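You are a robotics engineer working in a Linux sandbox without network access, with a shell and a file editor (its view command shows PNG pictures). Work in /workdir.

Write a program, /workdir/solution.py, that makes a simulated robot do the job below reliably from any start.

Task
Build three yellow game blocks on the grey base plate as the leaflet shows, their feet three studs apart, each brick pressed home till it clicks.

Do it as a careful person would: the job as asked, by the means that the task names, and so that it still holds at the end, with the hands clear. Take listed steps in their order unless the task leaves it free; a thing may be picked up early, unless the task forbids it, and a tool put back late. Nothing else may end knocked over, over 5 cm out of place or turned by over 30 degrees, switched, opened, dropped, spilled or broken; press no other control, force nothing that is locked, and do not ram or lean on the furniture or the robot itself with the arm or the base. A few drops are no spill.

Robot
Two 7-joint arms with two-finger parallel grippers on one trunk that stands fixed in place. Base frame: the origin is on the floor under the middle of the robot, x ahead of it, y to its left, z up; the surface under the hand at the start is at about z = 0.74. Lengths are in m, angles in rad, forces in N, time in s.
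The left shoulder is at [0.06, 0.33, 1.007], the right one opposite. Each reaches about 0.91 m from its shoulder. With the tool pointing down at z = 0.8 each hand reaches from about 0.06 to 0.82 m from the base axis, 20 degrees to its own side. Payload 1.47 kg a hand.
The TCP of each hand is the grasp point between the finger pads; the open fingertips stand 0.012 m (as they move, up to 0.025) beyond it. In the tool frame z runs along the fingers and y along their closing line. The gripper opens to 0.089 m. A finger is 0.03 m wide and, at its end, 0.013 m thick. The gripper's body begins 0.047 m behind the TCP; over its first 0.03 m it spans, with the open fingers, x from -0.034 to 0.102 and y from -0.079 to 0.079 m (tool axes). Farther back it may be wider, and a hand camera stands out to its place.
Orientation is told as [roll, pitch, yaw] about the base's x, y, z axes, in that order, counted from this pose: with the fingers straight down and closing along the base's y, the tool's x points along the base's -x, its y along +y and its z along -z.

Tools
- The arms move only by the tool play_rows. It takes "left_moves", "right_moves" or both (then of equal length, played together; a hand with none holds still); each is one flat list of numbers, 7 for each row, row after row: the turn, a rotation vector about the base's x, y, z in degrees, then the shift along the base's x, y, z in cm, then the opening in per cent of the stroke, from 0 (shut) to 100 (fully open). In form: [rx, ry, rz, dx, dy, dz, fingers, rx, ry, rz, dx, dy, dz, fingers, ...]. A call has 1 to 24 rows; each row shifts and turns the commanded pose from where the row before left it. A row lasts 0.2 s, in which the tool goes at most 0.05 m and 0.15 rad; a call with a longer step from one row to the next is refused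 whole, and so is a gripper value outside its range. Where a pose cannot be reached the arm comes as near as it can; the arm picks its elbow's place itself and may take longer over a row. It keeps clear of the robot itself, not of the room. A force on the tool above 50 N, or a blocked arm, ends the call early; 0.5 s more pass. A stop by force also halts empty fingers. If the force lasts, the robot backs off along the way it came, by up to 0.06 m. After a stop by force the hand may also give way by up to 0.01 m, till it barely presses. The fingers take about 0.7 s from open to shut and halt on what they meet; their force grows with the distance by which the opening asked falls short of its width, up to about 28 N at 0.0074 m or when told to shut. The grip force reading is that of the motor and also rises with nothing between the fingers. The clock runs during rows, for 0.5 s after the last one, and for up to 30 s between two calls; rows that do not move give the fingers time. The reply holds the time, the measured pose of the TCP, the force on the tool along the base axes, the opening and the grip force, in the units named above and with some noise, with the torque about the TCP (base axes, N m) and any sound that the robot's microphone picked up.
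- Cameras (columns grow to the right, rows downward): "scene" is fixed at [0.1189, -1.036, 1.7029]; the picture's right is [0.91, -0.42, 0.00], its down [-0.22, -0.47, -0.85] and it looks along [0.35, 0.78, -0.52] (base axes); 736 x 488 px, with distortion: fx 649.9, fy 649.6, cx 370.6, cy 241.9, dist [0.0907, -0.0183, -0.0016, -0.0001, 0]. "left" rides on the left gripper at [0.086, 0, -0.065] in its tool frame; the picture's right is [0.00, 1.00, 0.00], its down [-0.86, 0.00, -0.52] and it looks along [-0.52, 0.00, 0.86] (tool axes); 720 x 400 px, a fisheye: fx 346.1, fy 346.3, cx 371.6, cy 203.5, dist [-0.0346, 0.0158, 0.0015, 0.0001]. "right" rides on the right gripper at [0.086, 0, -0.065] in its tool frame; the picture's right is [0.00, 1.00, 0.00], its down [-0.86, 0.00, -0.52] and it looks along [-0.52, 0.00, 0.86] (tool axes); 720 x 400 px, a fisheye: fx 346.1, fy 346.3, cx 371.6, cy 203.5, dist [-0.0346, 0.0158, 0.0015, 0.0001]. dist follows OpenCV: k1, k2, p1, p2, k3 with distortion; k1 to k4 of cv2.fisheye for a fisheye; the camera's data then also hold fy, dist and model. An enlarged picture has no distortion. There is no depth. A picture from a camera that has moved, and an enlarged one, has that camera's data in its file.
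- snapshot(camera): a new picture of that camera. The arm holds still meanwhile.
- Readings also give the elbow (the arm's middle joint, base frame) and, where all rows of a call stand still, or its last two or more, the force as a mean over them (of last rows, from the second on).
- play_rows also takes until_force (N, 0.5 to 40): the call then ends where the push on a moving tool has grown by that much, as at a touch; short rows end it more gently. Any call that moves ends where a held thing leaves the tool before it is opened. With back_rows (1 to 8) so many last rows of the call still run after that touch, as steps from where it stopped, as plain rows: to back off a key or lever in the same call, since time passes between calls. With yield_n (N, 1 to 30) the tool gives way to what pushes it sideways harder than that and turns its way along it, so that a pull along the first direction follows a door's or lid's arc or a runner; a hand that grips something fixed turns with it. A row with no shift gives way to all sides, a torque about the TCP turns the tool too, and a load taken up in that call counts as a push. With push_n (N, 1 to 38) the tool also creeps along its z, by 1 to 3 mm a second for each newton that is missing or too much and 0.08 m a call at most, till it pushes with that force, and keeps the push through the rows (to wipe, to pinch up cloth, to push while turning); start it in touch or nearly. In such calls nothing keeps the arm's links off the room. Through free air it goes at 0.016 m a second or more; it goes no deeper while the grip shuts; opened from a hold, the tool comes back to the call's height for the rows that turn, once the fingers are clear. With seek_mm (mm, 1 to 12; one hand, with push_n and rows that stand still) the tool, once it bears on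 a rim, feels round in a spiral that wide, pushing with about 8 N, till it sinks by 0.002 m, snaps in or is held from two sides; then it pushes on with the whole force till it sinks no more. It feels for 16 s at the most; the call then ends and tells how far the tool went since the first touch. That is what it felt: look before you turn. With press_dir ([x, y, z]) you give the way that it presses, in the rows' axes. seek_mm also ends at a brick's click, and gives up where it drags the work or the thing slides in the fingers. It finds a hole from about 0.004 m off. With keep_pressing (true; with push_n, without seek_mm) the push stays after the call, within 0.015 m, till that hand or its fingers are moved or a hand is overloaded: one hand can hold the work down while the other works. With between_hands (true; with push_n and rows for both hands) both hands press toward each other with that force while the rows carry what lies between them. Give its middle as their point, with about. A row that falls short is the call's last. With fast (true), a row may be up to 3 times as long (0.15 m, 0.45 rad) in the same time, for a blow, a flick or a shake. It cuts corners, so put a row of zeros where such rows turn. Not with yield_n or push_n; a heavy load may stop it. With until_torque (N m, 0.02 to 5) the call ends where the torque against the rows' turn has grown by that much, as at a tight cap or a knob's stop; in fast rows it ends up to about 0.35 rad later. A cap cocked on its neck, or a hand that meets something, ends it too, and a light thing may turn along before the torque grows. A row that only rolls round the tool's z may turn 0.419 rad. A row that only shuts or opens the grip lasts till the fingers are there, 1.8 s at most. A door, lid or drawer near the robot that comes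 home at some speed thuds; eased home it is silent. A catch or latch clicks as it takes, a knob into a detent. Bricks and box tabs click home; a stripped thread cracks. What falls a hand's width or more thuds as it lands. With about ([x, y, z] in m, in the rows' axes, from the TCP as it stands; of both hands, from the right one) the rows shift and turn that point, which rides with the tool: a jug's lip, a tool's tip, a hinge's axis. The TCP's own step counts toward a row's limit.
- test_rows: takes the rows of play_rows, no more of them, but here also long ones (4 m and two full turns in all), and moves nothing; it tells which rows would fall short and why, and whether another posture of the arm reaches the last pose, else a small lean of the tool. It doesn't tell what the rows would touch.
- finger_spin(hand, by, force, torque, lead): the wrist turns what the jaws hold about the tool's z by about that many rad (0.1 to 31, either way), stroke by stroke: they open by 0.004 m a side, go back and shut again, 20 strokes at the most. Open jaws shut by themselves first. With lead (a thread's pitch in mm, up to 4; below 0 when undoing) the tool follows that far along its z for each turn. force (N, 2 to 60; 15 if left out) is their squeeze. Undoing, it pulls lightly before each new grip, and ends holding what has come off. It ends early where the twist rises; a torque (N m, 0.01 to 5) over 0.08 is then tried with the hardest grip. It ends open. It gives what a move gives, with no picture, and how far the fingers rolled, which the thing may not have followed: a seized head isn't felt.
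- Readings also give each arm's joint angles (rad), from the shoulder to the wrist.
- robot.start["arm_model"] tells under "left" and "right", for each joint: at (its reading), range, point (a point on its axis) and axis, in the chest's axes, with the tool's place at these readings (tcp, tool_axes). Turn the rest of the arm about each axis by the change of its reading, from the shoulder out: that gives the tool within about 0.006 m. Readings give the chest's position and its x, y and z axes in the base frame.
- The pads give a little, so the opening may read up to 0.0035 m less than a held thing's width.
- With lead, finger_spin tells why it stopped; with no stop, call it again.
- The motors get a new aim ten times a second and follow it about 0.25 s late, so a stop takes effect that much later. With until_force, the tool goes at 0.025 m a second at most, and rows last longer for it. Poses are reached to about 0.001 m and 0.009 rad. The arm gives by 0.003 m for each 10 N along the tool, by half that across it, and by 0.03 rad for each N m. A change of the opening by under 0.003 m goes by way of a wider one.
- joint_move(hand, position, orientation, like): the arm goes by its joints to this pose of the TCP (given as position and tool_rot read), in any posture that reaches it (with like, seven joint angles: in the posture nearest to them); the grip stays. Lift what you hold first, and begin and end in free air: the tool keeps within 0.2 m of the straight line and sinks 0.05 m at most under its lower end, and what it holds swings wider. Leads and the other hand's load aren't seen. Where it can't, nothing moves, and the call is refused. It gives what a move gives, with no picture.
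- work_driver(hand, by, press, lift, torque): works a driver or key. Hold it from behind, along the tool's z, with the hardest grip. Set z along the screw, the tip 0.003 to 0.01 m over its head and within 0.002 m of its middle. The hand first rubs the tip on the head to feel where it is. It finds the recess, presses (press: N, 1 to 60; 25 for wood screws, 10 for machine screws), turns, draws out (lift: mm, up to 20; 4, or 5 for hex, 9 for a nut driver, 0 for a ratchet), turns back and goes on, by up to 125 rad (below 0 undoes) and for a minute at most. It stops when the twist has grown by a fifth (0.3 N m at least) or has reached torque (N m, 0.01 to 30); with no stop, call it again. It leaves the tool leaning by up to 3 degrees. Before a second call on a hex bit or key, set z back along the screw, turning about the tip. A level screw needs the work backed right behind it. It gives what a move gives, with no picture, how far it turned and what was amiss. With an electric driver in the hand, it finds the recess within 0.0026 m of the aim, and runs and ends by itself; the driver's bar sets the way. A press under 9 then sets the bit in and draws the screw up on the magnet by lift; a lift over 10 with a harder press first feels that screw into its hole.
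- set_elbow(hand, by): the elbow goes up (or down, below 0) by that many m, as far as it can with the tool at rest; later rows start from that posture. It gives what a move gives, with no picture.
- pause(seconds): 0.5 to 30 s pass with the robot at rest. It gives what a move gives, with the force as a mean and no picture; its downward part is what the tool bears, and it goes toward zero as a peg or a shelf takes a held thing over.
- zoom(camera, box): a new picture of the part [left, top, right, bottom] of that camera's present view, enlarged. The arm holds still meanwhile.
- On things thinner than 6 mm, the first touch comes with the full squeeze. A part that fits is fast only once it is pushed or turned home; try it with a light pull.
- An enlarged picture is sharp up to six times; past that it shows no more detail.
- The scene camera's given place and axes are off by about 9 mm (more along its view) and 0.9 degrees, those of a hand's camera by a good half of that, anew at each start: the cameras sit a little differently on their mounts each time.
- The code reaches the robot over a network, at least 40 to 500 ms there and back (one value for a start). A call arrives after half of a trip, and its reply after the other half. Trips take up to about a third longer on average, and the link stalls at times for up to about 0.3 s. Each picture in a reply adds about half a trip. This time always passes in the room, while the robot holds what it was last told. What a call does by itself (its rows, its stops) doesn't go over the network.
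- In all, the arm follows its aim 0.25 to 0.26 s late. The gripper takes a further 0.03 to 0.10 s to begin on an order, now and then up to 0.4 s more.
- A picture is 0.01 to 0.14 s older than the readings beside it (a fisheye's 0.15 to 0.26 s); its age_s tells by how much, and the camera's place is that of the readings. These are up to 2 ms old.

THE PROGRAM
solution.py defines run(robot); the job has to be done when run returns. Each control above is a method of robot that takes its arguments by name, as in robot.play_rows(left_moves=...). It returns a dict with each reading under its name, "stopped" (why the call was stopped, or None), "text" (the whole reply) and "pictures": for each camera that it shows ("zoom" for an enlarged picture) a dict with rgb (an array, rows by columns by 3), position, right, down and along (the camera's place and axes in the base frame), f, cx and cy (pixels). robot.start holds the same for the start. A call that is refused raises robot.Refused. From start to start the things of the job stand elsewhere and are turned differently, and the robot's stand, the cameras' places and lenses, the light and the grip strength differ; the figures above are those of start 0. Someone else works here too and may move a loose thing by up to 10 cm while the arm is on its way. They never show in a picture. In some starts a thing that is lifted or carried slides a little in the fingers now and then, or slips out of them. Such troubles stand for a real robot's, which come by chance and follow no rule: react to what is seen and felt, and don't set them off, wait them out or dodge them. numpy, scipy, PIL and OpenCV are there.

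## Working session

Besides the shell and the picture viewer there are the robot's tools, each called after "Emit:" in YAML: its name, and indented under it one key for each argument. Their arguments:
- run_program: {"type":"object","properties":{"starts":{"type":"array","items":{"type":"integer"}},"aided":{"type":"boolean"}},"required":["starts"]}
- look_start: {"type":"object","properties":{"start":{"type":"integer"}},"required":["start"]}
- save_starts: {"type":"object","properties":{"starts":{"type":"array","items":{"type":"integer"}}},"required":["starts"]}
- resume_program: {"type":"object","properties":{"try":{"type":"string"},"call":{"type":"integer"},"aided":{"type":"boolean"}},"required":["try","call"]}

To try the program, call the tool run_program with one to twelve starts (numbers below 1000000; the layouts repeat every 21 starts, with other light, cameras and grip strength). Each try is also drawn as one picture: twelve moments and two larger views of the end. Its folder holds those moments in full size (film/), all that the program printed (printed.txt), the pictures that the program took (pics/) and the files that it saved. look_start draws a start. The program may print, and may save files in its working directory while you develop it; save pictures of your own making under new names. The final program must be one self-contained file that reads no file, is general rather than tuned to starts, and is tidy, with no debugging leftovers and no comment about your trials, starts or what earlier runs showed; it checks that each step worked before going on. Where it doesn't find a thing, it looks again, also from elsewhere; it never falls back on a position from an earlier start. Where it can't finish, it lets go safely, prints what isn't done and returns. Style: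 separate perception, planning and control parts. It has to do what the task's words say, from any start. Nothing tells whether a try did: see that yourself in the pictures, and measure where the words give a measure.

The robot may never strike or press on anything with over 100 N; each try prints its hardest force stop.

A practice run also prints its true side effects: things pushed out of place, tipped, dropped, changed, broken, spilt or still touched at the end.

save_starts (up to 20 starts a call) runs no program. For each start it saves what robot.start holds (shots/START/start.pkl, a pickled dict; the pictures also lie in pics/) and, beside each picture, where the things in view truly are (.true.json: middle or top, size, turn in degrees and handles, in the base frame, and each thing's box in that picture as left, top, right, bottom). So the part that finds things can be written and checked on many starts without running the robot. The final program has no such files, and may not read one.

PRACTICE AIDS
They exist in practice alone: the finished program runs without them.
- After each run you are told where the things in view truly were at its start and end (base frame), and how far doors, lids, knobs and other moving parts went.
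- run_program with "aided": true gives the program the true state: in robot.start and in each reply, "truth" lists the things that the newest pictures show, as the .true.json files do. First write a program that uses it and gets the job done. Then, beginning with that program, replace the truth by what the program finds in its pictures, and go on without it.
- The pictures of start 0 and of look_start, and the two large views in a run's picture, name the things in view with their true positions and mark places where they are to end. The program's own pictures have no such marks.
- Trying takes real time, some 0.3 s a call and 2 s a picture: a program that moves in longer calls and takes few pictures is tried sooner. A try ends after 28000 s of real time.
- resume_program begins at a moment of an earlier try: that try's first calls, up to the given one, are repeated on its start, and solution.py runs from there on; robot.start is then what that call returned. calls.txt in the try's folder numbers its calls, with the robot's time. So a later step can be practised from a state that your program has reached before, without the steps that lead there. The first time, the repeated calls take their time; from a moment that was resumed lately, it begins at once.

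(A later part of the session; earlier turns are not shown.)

```bash
cd /workdir && sed -n 421,860p solution.py
```

```text
        seen = inverse(self.view.camera) @ candidates
        q = self.points[pick] @ seen[:, :3, :3].transpose(0, 2, 1) + seen[:, None, :3, 3]
        found = sample(self.view.orientation(blur), self.view.lens.project(q))
        return (found * doubled).sum(axis=(1, 2)) / (len(pick) + 1)

    def match(self, owner, reach):
        """Find the picture's edge across each point, within reach pixels."""
        uv, n = self.pixels(owner)
        steps = np.arange(-reach - 1.5, reach + 1.6, 0.5)
        line = uv[:, None] + steps[None, :, None] * n[:, None]
        along = (n[:, ::-1] * (1, -1))[:, None]
        profile = sum(sample(self.view.log, line + s * along) for s in (-1, 0, 1)) / 3
        slope = np.linalg.norm(profile[:, 2:] - profile[:, :-2], axis=2)
        left, mid, right = slope[:, :-2], slope[:, 1:-1], slope[:, 2:]
        steps = steps[2:-2]
        merit = ((mid >= left) & (mid > right)) * mid / (mid + 0.05) * np.exp(-(steps / reach) ** 2)
        best = (np.arange(len(uv)), merit.argmax(axis=1))
        bend = np.minimum(left[best] - 2 * mid[best] + right[best], -1e-9)
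        offset = steps[best[1]] + 0.25 * np.clip((left[best] - right[best]) / bend, -1, 1)
        self.normals, self.found = n, uv + offset[:, None] * n
        self.weights = (merit[best] > 0) * mid[best] ** 2 / (mid[best] ** 2 + 0.03 ** 2)

    def errors(self, owner):
        return ((self.view.project(apply(owner, self.points)) - self.found) * self.normals).sum(axis=1)


ON_THE_TABLE = (0.003, 0.003, 1e-6, 1e-6, 1e-6, 0.05)
LEVEL = (0.003, 0.003, 0.003, 1e-6, 1e-6, 0.05)
ANYHOW = (0.003, 0.003, 0.003, 0.05, 0.05, 0.05)


def fit_pose(outlines, owner, spread, reaches=(5, 3, 2, 2)):
    """Refine the pose of the outlines' owner so that they lie on the pictures' edges.

    spread tells how far the owner is likely to be shifted and turned in its own frame.
    """
    spread, x = np.asarray(spread, float), np.zeros(6)

    def errors(v):
        return np.concatenate([o.errors(owner @ small_pose(v)) for o in outlines])

    for reach in reaches:
        for o in outlines:
            o.match(owner @ small_pose(x), reach)
        weights = np.concatenate([o.weights for o in outlines])
        e = errors(x)
        J = np.stack([(errors(x + d) - e) / 1e-5 for d in 1e-5 * np.eye(6)], axis=1) * spread
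        step = np.zeros(6)
        for _ in range(6):
            w = 0.25 * weights / (1 + ((e + J @ step) / (0.3 * reach)) ** 2)
            step = -np.linalg.solve(J.T @ (J * w[:, None]) + np.eye(6), J.T @ (w * e) + x / spread)
        x = x + step * spread
    return owner @ small_pose(x)


def best_shift(outline, owner, reach, step, yaws, blur):
    """The best of a grid of shifts and turns of owner in its own plane."""
    grid = np.arange(-reach, reach + step / 2, step)
    shifts = np.array([(x, y, 0) for x in grid for y in grid])
    best, best_score = owner, -np.inf
    for yaw in yaws:
        turned = owner @ flat_pose(0, 0, 0, yaw)
        candidates = np.repeat(turned[None], len(shifts), axis=0)
        candidates[:, :3, 3] = apply(owner, shifts)
        scores = outline.scores(turned, candidates, blur)
        if scores.max() > best_score:
            best, best_score = candidates[scores.argmax()], scores.max()
    return best


# ============================================================================================
# Perception: the work area, the plate and the bricks
# ============================================================================================

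@dataclass
class Border:
    """A straight border of the work area; inward is its unit normal in the table's plane."""
    point: np.ndarray
    inward: np.ndarray

    def depth(self, points):
        return (np.asarray(points)[..., :2] - self.point) @ self.inward

    def opposite(self, distance):
        """The border that faces this one from that far inward."""
        return Border(self.point + distance * self.inward, -self.inward)


@dataclass
class Room:
    """The work area lies between the wall, the table's front edge, the leaflet and a parts board.

    A narrow strip runs on between the front edge and the board's near end; it counts once it was seen.
    """
    wall: Border
    front: Border
    leaflet: Border
    board: Border
    board_end: Border

    STRIP_LENGTH = 0.13

    def off_board(self, points):
        return np.maximum(self.board.depth(points), self.board_end.depth(points))

    def depth(self, points):
        return np.min([*(b.depth(points) for b in (self.wall, self.front, self.leaflet)),
                       self.off_board(points), self.board.depth(points) + self.STRIP_LENGTH], axis=0)

    def raster(self, step, rim=0.0):
        low = (self.front.point[0] - rim, self.board.point[1] - self.STRIP_LENGTH - rim)
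        return Raster(low, (self.leaflet.point[0] + 0.03 + rim, self.wall.point[1] + rim), step)


class BorderFinder:
    """Finds the straight lines at which the blue table top ends; around bare, it is mostly in plain sight."""

    def __init__(self, views, table_z, bare=(0.62, 0.25)):
        self.raster = Raster((0.15, -0.3), (1.15, 0.85), 0.002)
        middle = (np.abs(self.raster.xy - bare) < (0.12, 0.18)).all(axis=-1)
        self.tops = []
        for view in views:
            colour = np.dstack([view.log[..., 2] - view.log[..., 0], 0.15 * view.log[..., 1]])
            values, seen = view.unroll(colour, self.raster.at(table_z), view.hidden(slack=0.005))
            if (seen & middle).sum() > 500:
                likeness = values[..., 0] - np.abs(values[..., 1] - np.median(values[seen & middle, 1]))
                self.tops.append(np.where(seen, likeness, np.nan).astype(np.float32))

    def border(self, inward, across, along, askew):
        """The line across which the table's colour begins over most of the stretch along, or None."""
        inward = np.array(inward, float)
        sideways, middle = np.abs(inward[::-1]), np.mean(along)
        offsets = np.arange(*across, 0.002)[:, None, None] * np.abs(inward) + middle * sideways
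        stretch = np.arange(along[0] - middle, along[1] - middle, 0.005)[None, :, None]
        best, best_rise = None, 0.06
        for angle in np.linspace(-askew, askew, 21) if self.tops else ():
            R = turn(UP * angle)[:2, :2]
            line, normal = offsets + stretch * (R @ sideways), R @ inward
            rises = np.concatenate([sum(np.sign(d) * sample(top, self.raster.pixels(line + d * normal)) / 2
                                        for d in (-0.006, -0.002, 0.002, 0.006)) for top in self.tops], axis=1)
            count = np.isfinite(rises).sum(axis=1)
            rise = np.sort(rises, axis=1)[np.arange(len(rises)), count // 4]
            rise = np.where(count > stretch.size // 4, rise, 0)
            if rise.max() > best_rise:
                best, best_rise = Border(offsets[rise.argmax(), 0], normal), rise.max()
        return best

    def corner(self):
        """The wall's side of the table and its front edge, or None."""
        wall = self.border((0, -1), (0.35, 0.8), (0.48, 0.82), 0.06)
        front = wall and self.border((1, 0), (0.2, 0.6), wall.point[1] - np.array([0.45, 0.02]), 0.06)
        return front and (wall, front)

    def room(self):
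        corner = self.corner()
        if corner is None:
            return None
        left, near = corner[0].point[1], corner[1].point[0]
        leaflet = self.border((-1, 0), (near + 0.25, near + 0.6), (left - 0.38, left - 0.06), 0.2)
        board = self.border((0, 1), (left - 0.58, left - 0.3), (near + 0.09, near + 0.35), 0.06)
        return leaflet and board and Room(*corner, leaflet, board, corner[1].opposite(0.0))

    def board_end(self, near, right):
        return self.border((-1, 0), (near + 0.02, near + 0.12), (right - 0.11, right - 0.01), 0.03)


class TopView:
    """One view unrolled on the work area: where it is yellow, and where it is grey and studded."""

    YELLOW = 0.36

    def __init__(self, scene, view, boxes=(), step=0.001):
        self.raster = scene.room.raster(step, rim=0.03)
        inside = (scene.room.depth(self.raster.xy) > 0.003) & view.overlooks(self.raster.at(scene.table_z))
        hidden = view.hidden(boxes, scene.slack)
        features = np.dstack([view.yellowness, view.log[..., 1]])
        low, seen_low = view.unroll(features, self.raster.at(scene.table_z + 0.002), hidden)
        high, seen_high = view.unroll(view.yellowness, self.raster.at(scene.table_z + 0.008), hidden)
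        self.seen = seen_low & seen_high & inside
        self.table_tint = np.percentile(low[self.seen, 0], 15) if self.seen.any() else 0.0
        self.tint, self.brightness = low[..., 0] - self.table_tint, low[..., 1]
        self.yellow = (np.minimum(low[..., 0], high) - self.table_tint > self.YELLOW) & self.seen

    def plate_evidence(self):
        """Above zero where the plate may be, below zero on the bare table, zero where nothing tells."""
        step = self.raster.step
        detail = np.abs(self.brightness - cv2.GaussianBlur(self.brightness, (0, 0), 0.002 / step))
        studded = np.clip(cv2.GaussianBlur(detail, (0, 0), 0.003 / step) / 0.015 - 1, -1, 1)
        grey = np.clip((self.tint - 0.11) / 0.06, -1, 1)
        bricks = cv2.dilate((self.tint > 0.4).astype(np.uint8), np.ones((5, 5), np.uint8)) > 0
        return ((studded + grey) / 2 * (self.seen & ~bricks)).astype(np.float32)


def best_rectangle(raster, evidence, size, rim, yaws):
    """Where a rectangle best covers the evidence and its surroundings don't: a score up to 1, x, y, yaw."""
    best = (-np.inf,)
    for yaw in yaws:
        reach = np.hypot(*size[:2]) / 2 + 1.5 * rim
        inner = raster.rectangle(size, yaw, reach)
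        ring = raster.rectangle(size + 2 * rim, yaw, reach) - inner
        scores = cv2.filter2D(evidence, -1, (inner - ring) / inner.sum(), borderType=cv2.BORDER_CONSTANT)
        row, column = np.unravel_index(scores.argmax(), scores.shape)
        best = max(best, (scores[row, column], raster.x[row], raster.y[column], yaw))
    return best


GOOD_FIT = 0.4


def brick_quality(outline, brick):
    """How well a brick's edges fit; where its studs are large enough to tell, they have to fit too."""
    quality = outline.quality(brick, ~outline.on_stud)
    if outline.view.scale(brick[:3, 3]) * STUD_RADIUS > 6 and outline.on_stud.sum() > 30:
        quality = min(quality, 2 * outline.quality(brick, outline.on_stud))
    return quality


def fit_brick(view, guess, boxes, reach, yaws=(0.0,)):
    """The pose of a brick near guess, at the same height and tilt, and how well it fits."""
    outline = Outline(view, guess, ONE_BRICK, boxes)
    if len(outline) < 40:
        return guess, 0.0
    scale = view.scale(guess[:3, 3])
    brick = best_shift(outline, guess, reach, reach / 4, yaws, int(np.clip(round(0.0005 * scale), 1, 2)))
    outline = Outline(view, brick, ONE_BRICK, boxes)
    brick = fit_pose([outline], brick, ON_THE_TABLE, (max(3, round(0.0007 * scale)), 3, 2, 2))
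    return brick, brick_quality(outline, brick)


class BrickFinder:
    """Finds the loose bricks in one view."""

    def __init__(self, scene, view, boxes=()):
        self.scene, self.view = scene, view
        self.boxes = [*scene.built_boxes(0.002), *boxes]
        self.top = TopView(scene, view, self.boxes)

    def guesses(self):
        """Rough poses of whatever is yellow, taken for bricks that stand upright."""
        raster = self.top.raster
        count, labels, stats, _ = cv2.connectedComponentsWithStats(self.top.yellow.astype(np.uint8))
        for label in range(1, count):
            column, row, columns, rows, area = stats[label]
            window = np.s_[max(0, row - 20):row + rows + 20, max(0, column - 20):column + columns + 20]
            blob, part = (labels[window] == label).astype(np.float32), raster.part(window)
            while area > 90:
                _, x, y, yaw = best_rectangle(part, blob, BRICK, 0.002, np.arange(0, np.pi, np.pi / 18))
                guess = flat_pose(x, y, self.scene.table_z, yaw)
                covered = BRICK_SHAPE.box(guess).distance(part.at(self.scene.table_z + 0.005)) < 0.006
                if blob[covered].sum() <= 90:
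                    break
                blob[covered] = 0
                area = blob.sum()
                yield guess

    def refine(self, guess):
        return fit_brick(self.view, guess, self.boxes, 0.003, np.radians([-8, -4, 0, 4, 8]))

    def sees_all_of(self, brick):
        corners = BRICK_SHAPE.box(brick, 0.002).corners()
        boxes = [box.moved(np.eye(4), 0.001) for box in self.boxes]
        return (self.view.shows(corners, boxes) & self.view.overlooks(corners)).all()


def slide_of(view, held):
    """How far the held brick appears to be from its pose held in the tool frame."""
    before = view.tool @ held
    after = best_shift(Outline(view, before, ONE_BRICK), before, 0.002, 0.0005, [0.0], 1)
    outline = Outline(view, after, ONE_BRICK)
    after = fit_pose([outline], after, ANYHOW)
    if brick_quality(outline, after) < GOOD_FIT:
        return np.inf
    moved = np.linalg.norm(outline.pixels(after)[0] - outline.pixels(before)[0], axis=1)
    return np.percentile(moved, 90) / view.scale(before[:3, 3])


def stud_miss(error):
    """How far the outer studs miss their places when a brick is off by x, y, z and yaw."""
    x, y, _, yaw = np.abs(error)
    return np.hypot(x + yaw * PITCH / 2, y + yaw * 1.5 * PITCH)


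class PlateFinder:
    """Finds the plate, with what is built on it, in one view."""

    GOOD = 0.22

    def __init__(self, scene, view, boxes=()):
        self.scene, self.view = scene, view
        self.boxes = boxes

    @staticmethod
    def search(scene, views):
        """The rough pose of the plate anywhere in the views, or None."""
        tops = [TopView(scene, view, step=0.002) for view in views]
        evidence = sum(top.plate_evidence() for top in tops) / np.maximum(1, sum(1 * top.seen for top in tops))
        score, x, y, yaw = best_rectangle(tops[0].raster, evidence.astype(np.float32), PLATE, 0.008,
                                          np.arange(0, np.pi, np.pi / 60))
        return flat_pose(x, y, scene.table_z, yaw) if score > 0.2 else None

    def outline(self, plate):
        return Outline(self.view, plate, self.scene.parts(), self.boxes)

    def on_the_studs(self, guess, heights):
        """The pose near guess at which the studs match, give or take whole studs."""
        outline = self.outline(guess)
        blur = max(1, round(0.0005 * self.view.scale(guess[:3, 3])))
        sight = (self.view.eye - guess[:3, 3]) / (self.view.eye - guess[:3, 3])[2]
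        poses = [best_shift(outline, pose(height * sight) @ guess, PITCH / 2, 0.0008,
                            np.radians(np.arange(-3, 3.1, 0.75)), blur) for height in heights]
        return max(poses, key=lambda T: outline.scores(T, T[None], blur)[0])

    def counted(self, plate):
        """The pose moved by whole studs to where the plate's ends and the bricks on it match too."""
        for _ in range(6):
            outline = self.outline(plate)
            typical = max(self.GOOD, np.percentile(outline.agreement(plate), 60))
            poses = [plate @ pose((u * PITCH, v * PITCH, 0))
                     for u, v in ((0, 0), (1, 0), (-1, 0), (0, 1), (0, -1), (2, 0), (-2, 0))]
            gains = [(outline.agreement(T) - typical / 2) @ self.view.shows(apply(T, outline.points), self.boxes)
                     for T in poses]
            if max(gains) < gains[0] + 6 * typical:
                break
            plate = poses[np.argmax(gains)]
        return plate

    def track(self, plate, spread=ON_THE_TABLE):
        """The pose fitted to the edges near plate, and how well it fits."""
        outline = self.outline(plate)
        if len(outline) < 100:
            return plate, 0.0
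        plate = fit_pose([outline], plate, spread, (4, 3, 2, 2))
        return plate, outline.quality(plate)

    def near(self, plate, spread=ON_THE_TABLE):
        """The same for a plate that may be up to two millimetres off."""
        outline = self.outline(plate)
        return self.track(best_shift(outline, plate, 0.002, 0.0004, [0.0], 2) if len(outline) else plate, spread)

    def follow(self, plate):
        """The pose of the plate after it may have been dragged a little, or None."""
        plate, quality = self.near(plate)
        return plate if quality > 2 * self.GOOD else self.find(plate)

    def find(self, guess, calibrated=True):
        """The pose of the plate within some millimetres of guess, or None."""
        if len(self.outline(guess)) < 100:
            return None
        spread = ON_THE_TABLE if calibrated else ANYHOW
        plate = self.on_the_studs(guess, [0.0] if calibrated else np.arange(-0.012, 0.013, 0.003))
        plate, quality = self.track(self.counted(self.track(plate, spread)[0]), spread)
        return plate if quality > self.GOOD else None


def calibrate(sightings, table_z):
    """The camera's mount, the table's height, the plate's pose and the largest misfit in metres.

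    sightings are views from several sides, each with the plate's pose as fitted freely to it alone.
    """
    grid = np.array([(u, v, PLATE[2]) for u in np.linspace(-0.075, 0.075, 7) for v in (-0.02, 0.02)])
    marks = [grid[view.shows(apply(plate, grid))] for view, plate in sightings]
    pixels = [view.project(apply(plate, points)) for (view, plate), points in zip(sightings, marks)]
    first = sightings[0][1]
    spread = np.array([0.004] * 3 + [0.01] * 3 + [0.02, 0.02, 0.002, 0.1])

    def unpack(x):
        return NOMINAL_MOUNT @ small_pose(x[:6]), flat_pose(*(x[6:] + (*first[:2, 3], table_z, yaw_of(first))))

    def misfits(x):
        mount, plate = unpack(x)
        return np.concatenate([(view.lens.project(apply(inverse(view.tool @ mount) @ plate, points)) - uv).ravel()
                               / view.scale(plate[:3, 3]) for (view, _), points, uv in zip(sightings, marks, pixels)])

    x = least_squares(lambda v: np.append(misfits(v * spread) / 0.0002, v), np.zeros(10)).x * spread
    mount, plate = unpack(x)
    return mount, plate, np.abs(misfits(x)).max()


@dataclass(eq=False)
class Brick:
    """A loose brick; it is sure once its edges were matched in a picture."""
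    pose: np.ndarray
    sure: bool = True

    @property
    def middle(self):
        return apply(self.pose, UP * BRICK[2] / 2)


@dataclass
class Hold:
    """The brick in the hand."""
    pose: np.ndarray        # in the tool frame
    span: float
    true: bool              # whether the pose is known well enough to build with
    caught: bool            # whether it may be caught on studs


class Scene:
    """What is known of the table: the room, the plate, and where each brick is."""

    def __init__(self):
        self.table_z = NOMINAL_TABLE_Z
        self.slack = 0.006          # how far the camera may misplace things
        self.room = None
        self.plate = None
        self.todo = leaflet_slots()
        self.built = []
        self.loose = []
        self.hold = None
        self.perched = None         # the seat in which a brick waits to be pressed home
        self.stale = True           # whether things may have moved unseen

    def note_built(self):
        self.built.append(self.todo.pop(0))

    def unaccounted(self):
        """How many of the bricks still needed are not known for sure."""
        return len(self.todo) - sum(brick.sure for brick in self.loose) - (self.hold is not None)

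    def parts(self):
        return [(PLATE_SHAPE, np.eye(4)), *((BRICK_SHAPE, slot) for slot in self.built)]

    def built_boxes(self, grow=0.0):
        return [BRICK_SHAPE.box(self.plate @ slot, grow, studs=True) for slot in self.built]

    def loose_boxes(self, grow=0.0, but=None):
        return [BRICK_SHAPE.box(brick.pose, grow, studs=True) for brick in self.loose if brick is not but]

    def held_boxes(self, view, grow):
        return [] if self.hold is None else [BRICK_SHAPE.box(view.tool @ self.hold.pose, grow, studs=True)]

    def plate_gap(self, points):
        """How far points are beside the plate; below zero they are over it."""
        return Box((*-PLATE[:2] / 2, -1), (*PLATE[:2] / 2, 1), self.plate).distance(points)

    def floor(self, raster):
        """For each cell the height of the table, of the plate, or of what is built on it."""
        floor = np.full(raster.xy.shape[:2], self.table_z, np.float32)
        for box in (PLATE_SHAPE.box(self.plate, studs=True), *self.built_boxes()):
```

```bash
cd /workdir && sed -n 861,1330p solution.py
```

```text
            inside = box.distance(raster.at(box.centre[2])) < -0.001
            floor[inside] = np.maximum(floor[inside], box.centre[2] + box.half[2])
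        return floor

    def is_upright(self, brick):
        """Whether a brick stands on the table with its studs up."""
        return brick.pose[2, 2] > 0.997 and abs(brick.pose[2, 3] - self.table_z) < 0.0012

    def brick_near(self, point, reach):
        near = [brick for brick in self.loose if np.linalg.norm(brick.middle - point) < reach]
        return min(near, key=lambda brick: np.linalg.norm(brick.middle - point), default=None)

    def note_bricks(self, view):
        """Bring the loose bricks up to date, as far as the view shows them."""
        finder = BrickFinder(self, view, self.held_boxes(view, 0.005))
        self.loose = [brick for brick in self.loose if not finder.sees_all_of(brick.pose)]
        fresh = []
        for place, quality in sorted(map(finder.refine, finder.guesses()), key=lambda found: -found[1]):
            beside_plate = self.plate_gap(BRICK_SHAPE.box(place).skin(0.004)).min() > -0.001
            brick = Brick(place, quality > GOOD_FIT and beside_plate)
            other = self.brick_near(brick.middle, 0.015 if brick.sure else 0.028)
            if other is not None:
                if other in fresh or not brick.sure or other.sure:
                    continue
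                self.loose.remove(other)
            self.loose.append(brick)
            fresh.append(brick)


class StrayFinder:
    """Finds bricks in any pose, from the yellow in some enlarged views that nothing known explains."""

    HALF = (BRICK + UP * STUD_HEIGHT / 2) / 2
    MARKS = Box(-HALF, HALF).skin(0.0081)
    FAR = 0.004                 # a larger misfit counts no more than this

    def __init__(self, scene, views, point, radius):
        self.scene, self.views = scene, views
        self.raster = Raster(point[:2] - radius - 0.03, point[:2] + radius + 0.03, 0.001)
        self.floor = scene.floor(self.raster)
        self.random = np.random.default_rng(0)
        self.known = [*scene.built_boxes(0.0005),
                      *(BRICK_SHAPE.box(brick.pose, 0.002, studs=True) for brick in scene.loose if brick.sure)]
        cells = self.raster.at(scene.table_z)[::3, ::3].reshape(-1, 3)
        cells = cells[scene.room.depth(cells) > 0.003]
        self.yellow, self.off_yellow = [], []
        for view in views:
            yellow = (view.yellowness - TopView(scene, view).table_tint > TopView.YELLOW) | (view.rgb[..., 0] > 240)
            possible = (yellow | (view.hidden() > 0)).astype(np.uint8)
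            self.yellow.append(yellow & (view.silhouettes([cells]) > 0))
            self.off_yellow.append(cv2.distanceTransform(1 - possible, cv2.DIST_L2, 3) / view.scale(point))
        cells = cells[np.linalg.norm(cells[:, :2] - point[:2], axis=1) < radius]
        cells[:, 2] = sample(self.floor, self.raster.pixels(cells[:, :2]))
        self.places = np.concatenate([cells + UP * height for height in (0.005, 0.009, 0.013)])

    def unexplained(self):
        """For each view, an image that is 1 where it is yellow for no known reason."""
        images = []
        for view, yellow in zip(self.views, self.yellow):
            image = (yellow & (view.hidden(self.known, 0.0005) == 0)).astype(np.uint8)
            images.append(cv2.morphologyEx(image, cv2.MORPH_OPEN, np.ones((4, 4), np.uint8)))
        return images

    def seed(self, images):
        """A point inside an unexplained brick, or None."""
        votes = np.zeros(len(self.places))
        for view, image, off in zip(self.views, images, self.off_yellow):
            uv = view.project(self.places)
            near = cv2.GaussianBlur(image.astype(np.float32), (0, 0), 0.003 * view.scale(self.places[0]))
            seen = view.lens.covers(uv)
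            votes += np.where(seen, np.sqrt(sample(near, uv)) - sample(off, uv) / 0.001, -0.5)
        return self.places[votes.argmax()] if votes.max() > 0.35 * len(self.views) else None

    def grazing_rays(self, images, seed):
        """Origins and directions of rays that touch the rim of the unexplained yellow near seed."""
        origins, directions = [], []
        for view, image in zip(self.views, images):
            uv = np.argwhere(image > cv2.erode(image, np.ones((3, 3), np.uint8)))[:, ::-1]
            uv = uv[np.linalg.norm(uv - view.project(seed), axis=1) < 0.028 * view.scale(seed)]
            rays = view.lens.rays(uv[self.random.permutation(len(uv))[:40]]) @ view.camera[:3, :3].T
            directions.extend(rays)
            origins.extend([view.eye] * len(rays))
        return np.array(origins), np.array(directions)

    def misfits(self, middles, turns, rays):
        """For each candidate: how far it stands out of the yellow, leaves yellow uncovered, and floats."""
        marks = middles[:, None] + self.MARKS @ turns.transpose(0, 2, 1)
        outside = np.mean([np.minimum(sample(off, view.project(marks)), self.FAR).mean(axis=1)
                           for view, off in zip(self.views, self.off_yellow)], axis=0)
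        afloat = np.abs((marks[..., 2] - sample(self.floor, self.raster.pixels(marks[..., :2]))).min(axis=1))
        origins, directions = (rays[0] - middles[:, None]) @ turns, rays[1] @ turns
        j, k = [1, 2, 0], [2, 0, 1]
        along_j, along_k = np.abs(directions[..., j]), np.abs(directions[..., k])
        passes = np.abs(np.cross(origins, directions)) - self.HALF[j] * along_k - self.HALF[k] * along_j
        passes /= np.hypot(along_j, along_k) + 1e-9
        return 3 * outside + np.clip(passes.max(axis=2), 0, self.FAR).mean(axis=1) + 0.1 * afloat

    def candidates(self, seed, rays):
        """A few different poses that fit the yellow, bred from many random ones."""
        random, count = self.random, 2400
        rests = Rotation.from_rotvec(np.pi / 2 * np.array([(0, 0, 0), (1, 0, 0), (0, 1, 0)]))
        faces = rests[random.choice([0, 0, 1, 1, 2], count)]
        turns = (Rotation.from_rotvec(UP * random.uniform(0, np.pi, (count, 1))) * faces).as_matrix()
        middles = np.tile(seed, (count, 1))
        for spread in 0.8 ** np.arange(14):
            sizes = spread * random.uniform(0, 1, (len(middles), 1)) * (np.arange(len(middles)) >= 120)[:, None]
            middles = middles + 0.007 * sizes * random.normal(size=middles.shape)
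            turns = Rotation.from_rotvec(0.6 * sizes * random.normal(size=middles.shape)).as_matrix() @ turns
            best = np.tile(np.argsort(self.misfits(middles, turns, rays))[:120], 12)
            middles, turns = middles[best], turns[best]
        chosen = []
        for middle, R in zip(middles[:120], turns[:120]):
            if all(np.linalg.norm(middle - m) > 0.0015 or np.abs(np.diag(R.T @ r)).min() < 0.99 for m, r in chosen):
                chosen.append((middle, R))
        return [pose(middle, R @ turn([flip, 0, 0])) @ pose(-UP * self.HALF[2])
                for middle, R in chosen[:3] for flip in (0, np.pi)]

    def refined(self, guess):
        """The evidence of the edges for a brick near guess, and that brick."""
        place = guess
        for reaches in ((8, 5, 3), (4, 3, 2, 2)):
            outlines = [o for o in (Outline(view, place, ONE_BRICK, self.known) for view in self.views) if len(o) > 10]
            if len(outlines) < 2:
                return -np.inf, Brick(guess, False)
            place = fit_pose(outlines, place, ANYHOW, reaches)
        agreement = np.concatenate([o.agreement(place) for o in outlines])
        new = all(box.distance(Brick(place).middle) > 0 for box in self.known)
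        sure = agreement.mean() > GOOD_FIT and len(agreement) > 200 and new
        return (agreement - 0.2).sum(), Brick(place if sure else guess, sure)

    def by_its_yellow(self):
        """A brick where there is unexplained yellow, or None."""
        images = self.unexplained()
        seed = self.seed(images)
        if seed is None:
            return None
        candidates = self.candidates(seed, self.grazing_rays(images, seed))
        return max(map(self.refined, candidates), key=lambda found: found[0])[1]

    def on_a_block(self):
        """A brick on or near the next seat of a block, where its yellow hardly stands out; or None."""
        found = []
        for slot, height, view in itertools.product(self.scene.todo[:3], (0, STUD_HEIGHT), self.views):
            guess = lifted(self.scene.plate @ slot, height)
            if np.linalg.norm(self.places[:, :2] - guess[:2, 3], axis=1).min() < PITCH:
                guess, quality = fit_brick(view, guess, self.known, 0.004, np.radians([-12, -6, 0, 6, 12]))
                found += [self.refined(guess)] if quality > GOOD_FIT else []
        return max((pair for pair in found if pair[1].sure), key=lambda pair: pair[0], default=(0, None))[1]

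    def bricks(self, most):
        """The bricks found, one after another."""
        for _ in range(most):
            brick = self.on_a_block() or self.by_its_yellow()
            if brick is None:
                return
            self.known.append(BRICK_SHAPE.box(brick.pose, 0.001, studs=True))
            yield brick


# ============================================================================================
# Planning
# ============================================================================================

class Kinematics:
    """The left arm's chain of joints.  Its swivel is the elbow's angle from upright, away from the wall."""

    JOINT_STIFFNESS = np.array([1300, 1300, 870, 870, 870, 700, 700.0])         # N m / rad
    TOOL_GIVE = np.array([0.00015, 0.00015, 0.0003])                            # m / N
    LIMIT_MARGINS = np.array([[0.2, 0.2, 0.2, 0.65, 0.75, 1.9, 0.2],            # they keep elbow and wrist bent
                              [-0.2, -0.2, -0.2, -0.1, -0.75, -0.2, -0.2]]).T
    HOME = np.array([0.95, 0.8, -0.9, 1.9, 0.8, 0.9, 0.0])
    UNFOLDING = np.array([0.05, 0.05, 0.85, 1.9, 0.05, 1.2, 1.8])     # the elbow comes over the shoulder here
    SWIVEL = 0.6

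    def __init__(self, start):
        model = start["arm_model"]["left"]
        chest = pose(start["chest position"], np.array(start["chest axes"]).T)
        self.rest, self.limits = np.array(model["at"]), np.array(model["range"]) + self.LIMIT_MARGINS
        self.points = apply(chest, model["point"])
        self.axes = np.array(model["axis"]) @ chest[:3, :3].T
        self.axes /= np.linalg.norm(self.axes, axis=1, keepdims=True)
        self.tool = chest @ pose(model["tcp"], np.array(model["tool_axes"]).T)

    def chain(self, joints):
        """The tool's pose, and a point on each joint's axis and that axis."""
        T, points, axes = np.eye(4), [], []
        for point, axis, angle in zip(self.points, self.axes, joints - self.rest):
            points.append(T[:3, :3] @ point + T[:3, 3])
            axes.append(T[:3, :3] @ axis)
            R = turn(axis * angle)
            T = T @ pose(point - R @ point, R)
        return T @ self.tool, np.array(points), np.array(axes)

    @staticmethod
    def jacobian(points, axes, at):
        return np.vstack([np.cross(axes, at - points).T, axes.T])

    @staticmethod
    def swivel(points):
        shoulder, elbow, wrist = points[[1, 3, 5]]
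        inward = unit(np.cross(wrist - shoulder, UP))
        upward = unit(np.cross(inward, wrist - shoulder))
        return np.arctan2((elbow - shoulder) @ inward, (elbow - shoulder) @ upward)

    def approach(self, goal, joints, swivel=None):
        """The joint angles at goal, or None.  Without a swivel they change as little as they can."""
        joints = np.array(joints, float)
        for _ in range(12):
            tool, points, axes = self.chain(joints)
            error, J = step_between(tool, goal), self.jacobian(points, axes, tool[:3, 3])
            if swivel is not None:
                line = unit(points[5] - points[1])
                sweep = np.cross(line, points[3] - points[1])
                error = np.append(error, wrap(swivel - self.swivel(points)) * (sweep @ sweep))
                J = np.vstack([J, sweep @ self.jacobian(points, axes, points[3])[:3] * (np.arange(7) < 3)])
            if np.abs(error).max() < 0.0005:
                return joints
            step = J.T @ np.linalg.solve(J @ J.T + 1e-5 * np.eye(len(J)), error)
            joints += step * min(1, 0.5 / np.abs(step).max())
        return None

    def posture(self, goal, swivel=SWIVEL):
        """The joint angles at goal with that swivel, or None if they come near their limits."""
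        seed = self.HOME.copy()
        seed[6] += wrap(yaw_of(goal) - yaw_of(self.chain(seed)[0]))
        joints = self.approach(goal, seed, swivel)
        if joints is None:
            return None
        joints[6] = wrap(joints[6])
        return joints if self.within_limits(joints) else None

    def within_limits(self, joints, slack=0.0):
        return ((joints > self.limits[:, 0] - slack) & (joints < self.limits[:, 1] + slack)).all()

    def housings(self, joints):
        """Middles and radii of balls round the parts of the elbow and the wrist that stand out."""
        _, points, axes = self.chain(joints)
        elbow, wrist, flange = points[[3, 5, 6]]
        forearm = wrist + axes[4] * ((elbow - wrist) @ axes[4])
        return (np.array([elbow + 0.09 * axes[3], forearm + 0.085 * axes[3], wrist + 0.06 * axes[5],
                          wrist + 0.055 * axes[5] + 0.08 * axes[4], flange + 0.11 * axes[6]]),
                np.array([0.065, 0.06, 0.055, 0.045, 0.05]))

    def give(self, joints, contact):
        """How far the tool is shifted and turned (six values) by each newton that pushes up at contact."""
        tool, points, axes = self.chain(joints)
        torques = self.jacobian(points, axes, contact)[2]
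        give = self.jacobian(points, axes, tool[:3, 3]) @ (torques / self.JOINT_STIFFNESS)
        give[:3] += tool[:3, :3] @ (self.TOOL_GIVE * tool[2, :3])
        return give


class Planner:
    """Chooses tool poses and routes that keep the hand off the room and the things on the table."""

    WALL_MARGIN = 0.002
    LEAFLET_MARGIN = 0.007
    LEAFLET_SLOPE = 0.52
    BOARD_HEIGHT = 0.045

    def __init__(self, kinematics, scene):
        self.kinematics = kinematics
        self.scene = scene
        self._skins = {}

    # ---- clearances

    def skin(self, width):
        """Points on the surface of the hand, in the tool frame."""
        key = round(width, 3)
        if key not in self._skins:
            fingers = finger_boxes(key)
            self._skins[key] = np.concatenate([*(box.skin(0.0035) for box in fingers[:2]),
                                               *(box.skin(0.006) for box in fingers[2:4]),
                                               *(box.skin(0.012) for box in (*fingers[4:], *BODY_BOXES))])
        return self._skins[key]

    def room_gaps(self, points):
        """How far the points stay from the wall and from the leaflet, less the margins."""
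        room, height = self.scene.room, points[:, 2] - self.scene.table_z
        return (room.wall.depth(points).min() - self.WALL_MARGIN,
                (room.leaflet.depth(points) + self.LEAFLET_SLOPE * height).min() - self.LEAFLET_MARGIN)

    def obstacles(self, but=None, loose=True):
        scene = self.scene
        boxes = scene.loose_boxes(0.0025, but) if loose else []
        if scene.plate is not None:
            boxes += [PLATE_SHAPE.box(scene.plate, 0.001, studs=True), *scene.built_boxes(0.0008)]
        return boxes

    def is_clear(self, tool, width, obstacles):
        points = apply(tool, self.skin(width))
        height = points[:, 2] - self.scene.table_z
        if height.min() < 0.001 or min(self.room_gaps(points)) < 0:
            return False
        if self.scene.room.off_board(points[height < self.BOARD_HEIGHT]).min(initial=1) < 0.003:
            return False
        low = points[height < 0.05]
        if len(low) == 0:
            return True
        first, last, fingers = low.min(axis=0), low.max(axis=0), finger_boxes(width)[:4]
        for box in obstacles:
            reach = np.abs(box.frame[:3, :3]) @ box.half
            if (box.centre + reach > first).all() and (box.centre - reach < last).all():
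                corners = apply(inverse(tool), box.corners())
                if box.distance(low).min() < 0 or any(part.distance(corners).min() < 0 for part in fingers):
                    return False
        return True

    def arm_gap(self, joints):
        """How far the elbow and the wrist stay from the wall."""
        middles, radii = self.kinematics.housings(joints)
        return (self.scene.room.wall.depth(middles) - radii).min()

    def reaches(self, tool):
        """Whether the arm reaches the pose with its wrist and elbow clear of the wall."""
        joints = self.kinematics.posture(tool)
        return joints is not None and self.arm_gap(joints) > 0

    def travel_level(self):
        """The height that the hand and its load keep above on their way."""
        tops = [box.corners()[:, 2].max() for box in self.obstacles()]
        return max([self.scene.table_z + 0.018, *tops]) + 0.012

    def raised(self, tool, width, least=0.0):
        """The pose straight above tool from which the hand can travel."""
        points = apply(tool, self.skin(width))
        beside_board = self.scene.room.board.depth(points) < 0
        levels = np.maximum(self.travel_level(), beside_board * (self.scene.table_z + self.BOARD_HEIGHT)) + TIP_HEIGHT
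        return lifted(tool, max(least, (levels - points[:, 2]).max()))

    def pushed_clear(self, tool, width, slack=0.0):
        """The pose moved as little as needed to clear the wall and the leaflet, and to travel."""
        room, tool = self.scene.room, self.raised(tool, width)
        for border, gap in zip((room.wall, room.leaflet), self.room_gaps(apply(tool, self.skin(width)))):
            tool[:2, 3] += border.inward * max(0, slack - gap)
        return tool

    # ---- routes

    def open_air(self):
        """A point in the middle of the arm's range, far from everything."""
        return np.array([0.55, self.scene.room.wall.point[1] - 0.3, self.scene.table_z + 0.16])

    def path(self, start, goal, swing, width, detour):
        """Tool poses from start up to the travel level and across to goal, turning by swing on the way.

        detour (0 to 1) draws the path toward the middle of the arm's range and the tool toward upright.
        """
        middle, top = self.open_air(), self.raised(start, width)
        first, last = (rotvec_of(turn(-UP * yaw_of(T)) @ T[:3, :3] @ TOOL_DOWN.T) for T in (start, goal))
        length = apart(top, goal) + 0.1 * (abs(swing) + np.linalg.norm(last - first)) + 0.3 * detour
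        poses = [start, top]
        for s in np.linspace(0, 1, 2 + int(length / 0.02))[1:-1]:
            straight, pull = (1 - s) * top[:3, 3] + s * goal[:3, 3], detour * np.sin(np.pi * s)
            tilt = (1 - pull) * ((1 - s) * first + s * last)
            R = turn(UP * (yaw_of(start) + s * swing)) @ turn(tilt) @ TOOL_DOWN
            T = pose(straight + pull * (middle - straight), R)
            poses.append(self.pushed_clear(T, width, min(0.04, 0.5 * length * min(s, 1 - s))))
        return [*poses, goal]

    def postures_along(self, poses, joints):
        """The joint angles that the arm takes by itself along the poses, as far as they are safe."""
        postures, least_gap = [joints], min(0.0, self.arm_gap(joints) - 0.006)
        for T in poses[1:]:
            joints = self.kinematics.approach(T, joints)
            if joints is None or not self.kinematics.within_limits(joints, 0.1):
                break
            if np.abs(joints - postures[-1]).max() > 0.6 or self.arm_gap(joints) < least_gap:
                break
            postures.append(joints)
        return postures

    def route(self, start, joints, goal, width, below=None):
        """The legs of a way to goal, each a list of poses with the posture to take first, or None.

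        The elbow drifts as the hand turns, so it may have to be swung back on the way.
        below is a pose that the hand is to sink to afterwards.
        """
        final = self.kinematics.posture(goal)
        if final is None:
            return None
        short = wrap(yaw_of(goal) - yaw_of(start))
        swings = sorted((short, short - np.copysign(2 * np.pi, short)), key=lambda s: abs(joints[6] + s - final[6]))
        for detour, swing in itertools.product((0.0, 0.3, 0.8), swings):
            poses = self.path(start, goal, swing, width, detour)
            whole = poses if below is None else [*poses, below]
            forward = self.postures_along(whole, joints)
            if len(forward) == len(whole) and self.arm_gap(forward[-1]) > 0:
                if abs(Kinematics.swivel(self.kinematics.chain(forward[-1])[1]) - Kinematics.SWIVEL) < 0.25:
                    return [(None, poses)]
            backward = dict(zip(range(len(poses) - 1, 0, -1), self.postures_along(poses[::-1], final)))
            shared = [k for k in backward if k < len(forward) and np.abs(forward[k] - backward[k]).max() < 1.5]
            if shared:
                k = shared[len(shared) // 2]
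                stop = self.pushed_clear(lifted(poses[k], 0.015), width, 0.025)
                return [(None, [*poses[:k + 1], stop]), (backward[k], [stop, *poses[k:]])]
        return None

    def way_out(self, start, width):
        """The legs of a way from any posture to the usual one in the open air."""
        middle = lifted(tool_pose(self.open_air(), -np.pi), 0.06)
        return [(None, self.path(start, pose(middle[:3, 3], start[:3, :3]), 0.0, width, 0.0)),
                (self.kinematics.posture(middle), [middle, tool_pose(self.open_air(), -np.pi)])]

    def survey_poses(self, shift=0.0):
        """Poses from which the camera looks down on the right, middle and left part of the work area."""
        wall, front = self.scene.room.wall, self.scene.room.front
        return [tool_pose((min(0.58, front.point[0] + 0.2) + shift, wall.point[1] - inside, self.scene.table_z + 0.19),
                          -np.pi / 2, np.radians(20)) for inside in (0.45, 0.29, 0.125)]

    def viewpoint(self, point, yaw, lean, distance=0.16):
        """A pose near the given turn and lean from which the camera sees point, or None."""
        spot = NOMINAL_MOUNT[:3, 3] + distance * np.array([-0.5, 0, 0.866])
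        for swing, more in sorted(itertools.product(np.arange(-1.5, 1.6, 0.5), (0, 0.25, -0.25, 0.5)),
                                  key=lambda c: abs(c[0]) + 1.5 * abs(c[1])):
            R = tool_pose((0, 0, 0), yaw + swing, lean + more)[:3, :3]
            wanted = pose(point - R @ spot, R)
            tool = self.pushed_clear(wanted, STROKE, 0.01)
            if np.hypot(*(tool - wanted)[:2, 3]) < 0.3 * distance and self.reaches(tool):
                return tool
        return None


@dataclass
class Style:
    """How the hand meets a brick."""
    axis: int = 0           # the brick's axis along the closing line: 0 for its ends, 1 for its sides
    offset: float = 0.0     # of the brick from the middle of the pads, as a part of its width
    lean: float = 0.0       # of the tool
    skew: float = 0.0       # of the closing line against the brick
    rise: float = 0.0       # of the fingertips over their usual height

    @property
    def cost(self):
        return 0.16 * abs(self.offset) + 0.3 * abs(self.lean) + (1.5 - self.axis) * abs(self.skew) + 50 * self.rise


@dataclass
class Grasp:
    """A way to take a brick: the tool's pose, the opening on the way down, and the width gripped."""
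    brick: Brick
    tool: np.ndarray
    opening: float
    span: float
    style: Style = None
    cost: float = 0.0

    @property
    def held(self):
        """The brick's pose in the tool frame once the fingers have squared it."""
        held = inverse(self.tool) @ self.brick.pose
        axis = np.abs(held[1, :3]).argmax()
        line = held[:3, axis] * np.sign(held[1, axis])
        angle = np.arccos(min(1.0, line[1]))
        middle = pose(apply(held, UP * BRICK[2] / 2))
        return middle @ pose(rotation=turn(np.cross(line, (0, 1, 0)) / np.sinc(angle / np.pi))) @ inverse(middle) @ held


@dataclass
class Stroke:
    """A way to shove a brick: pushed from behind, or dragged by its top."""
    first: np.ndarray
    shift: np.ndarray
    drags: bool
    cost: float


class GraspPlanner:
    """Chooses which brick to take and how, and where the tool is when it puts the brick down.
```

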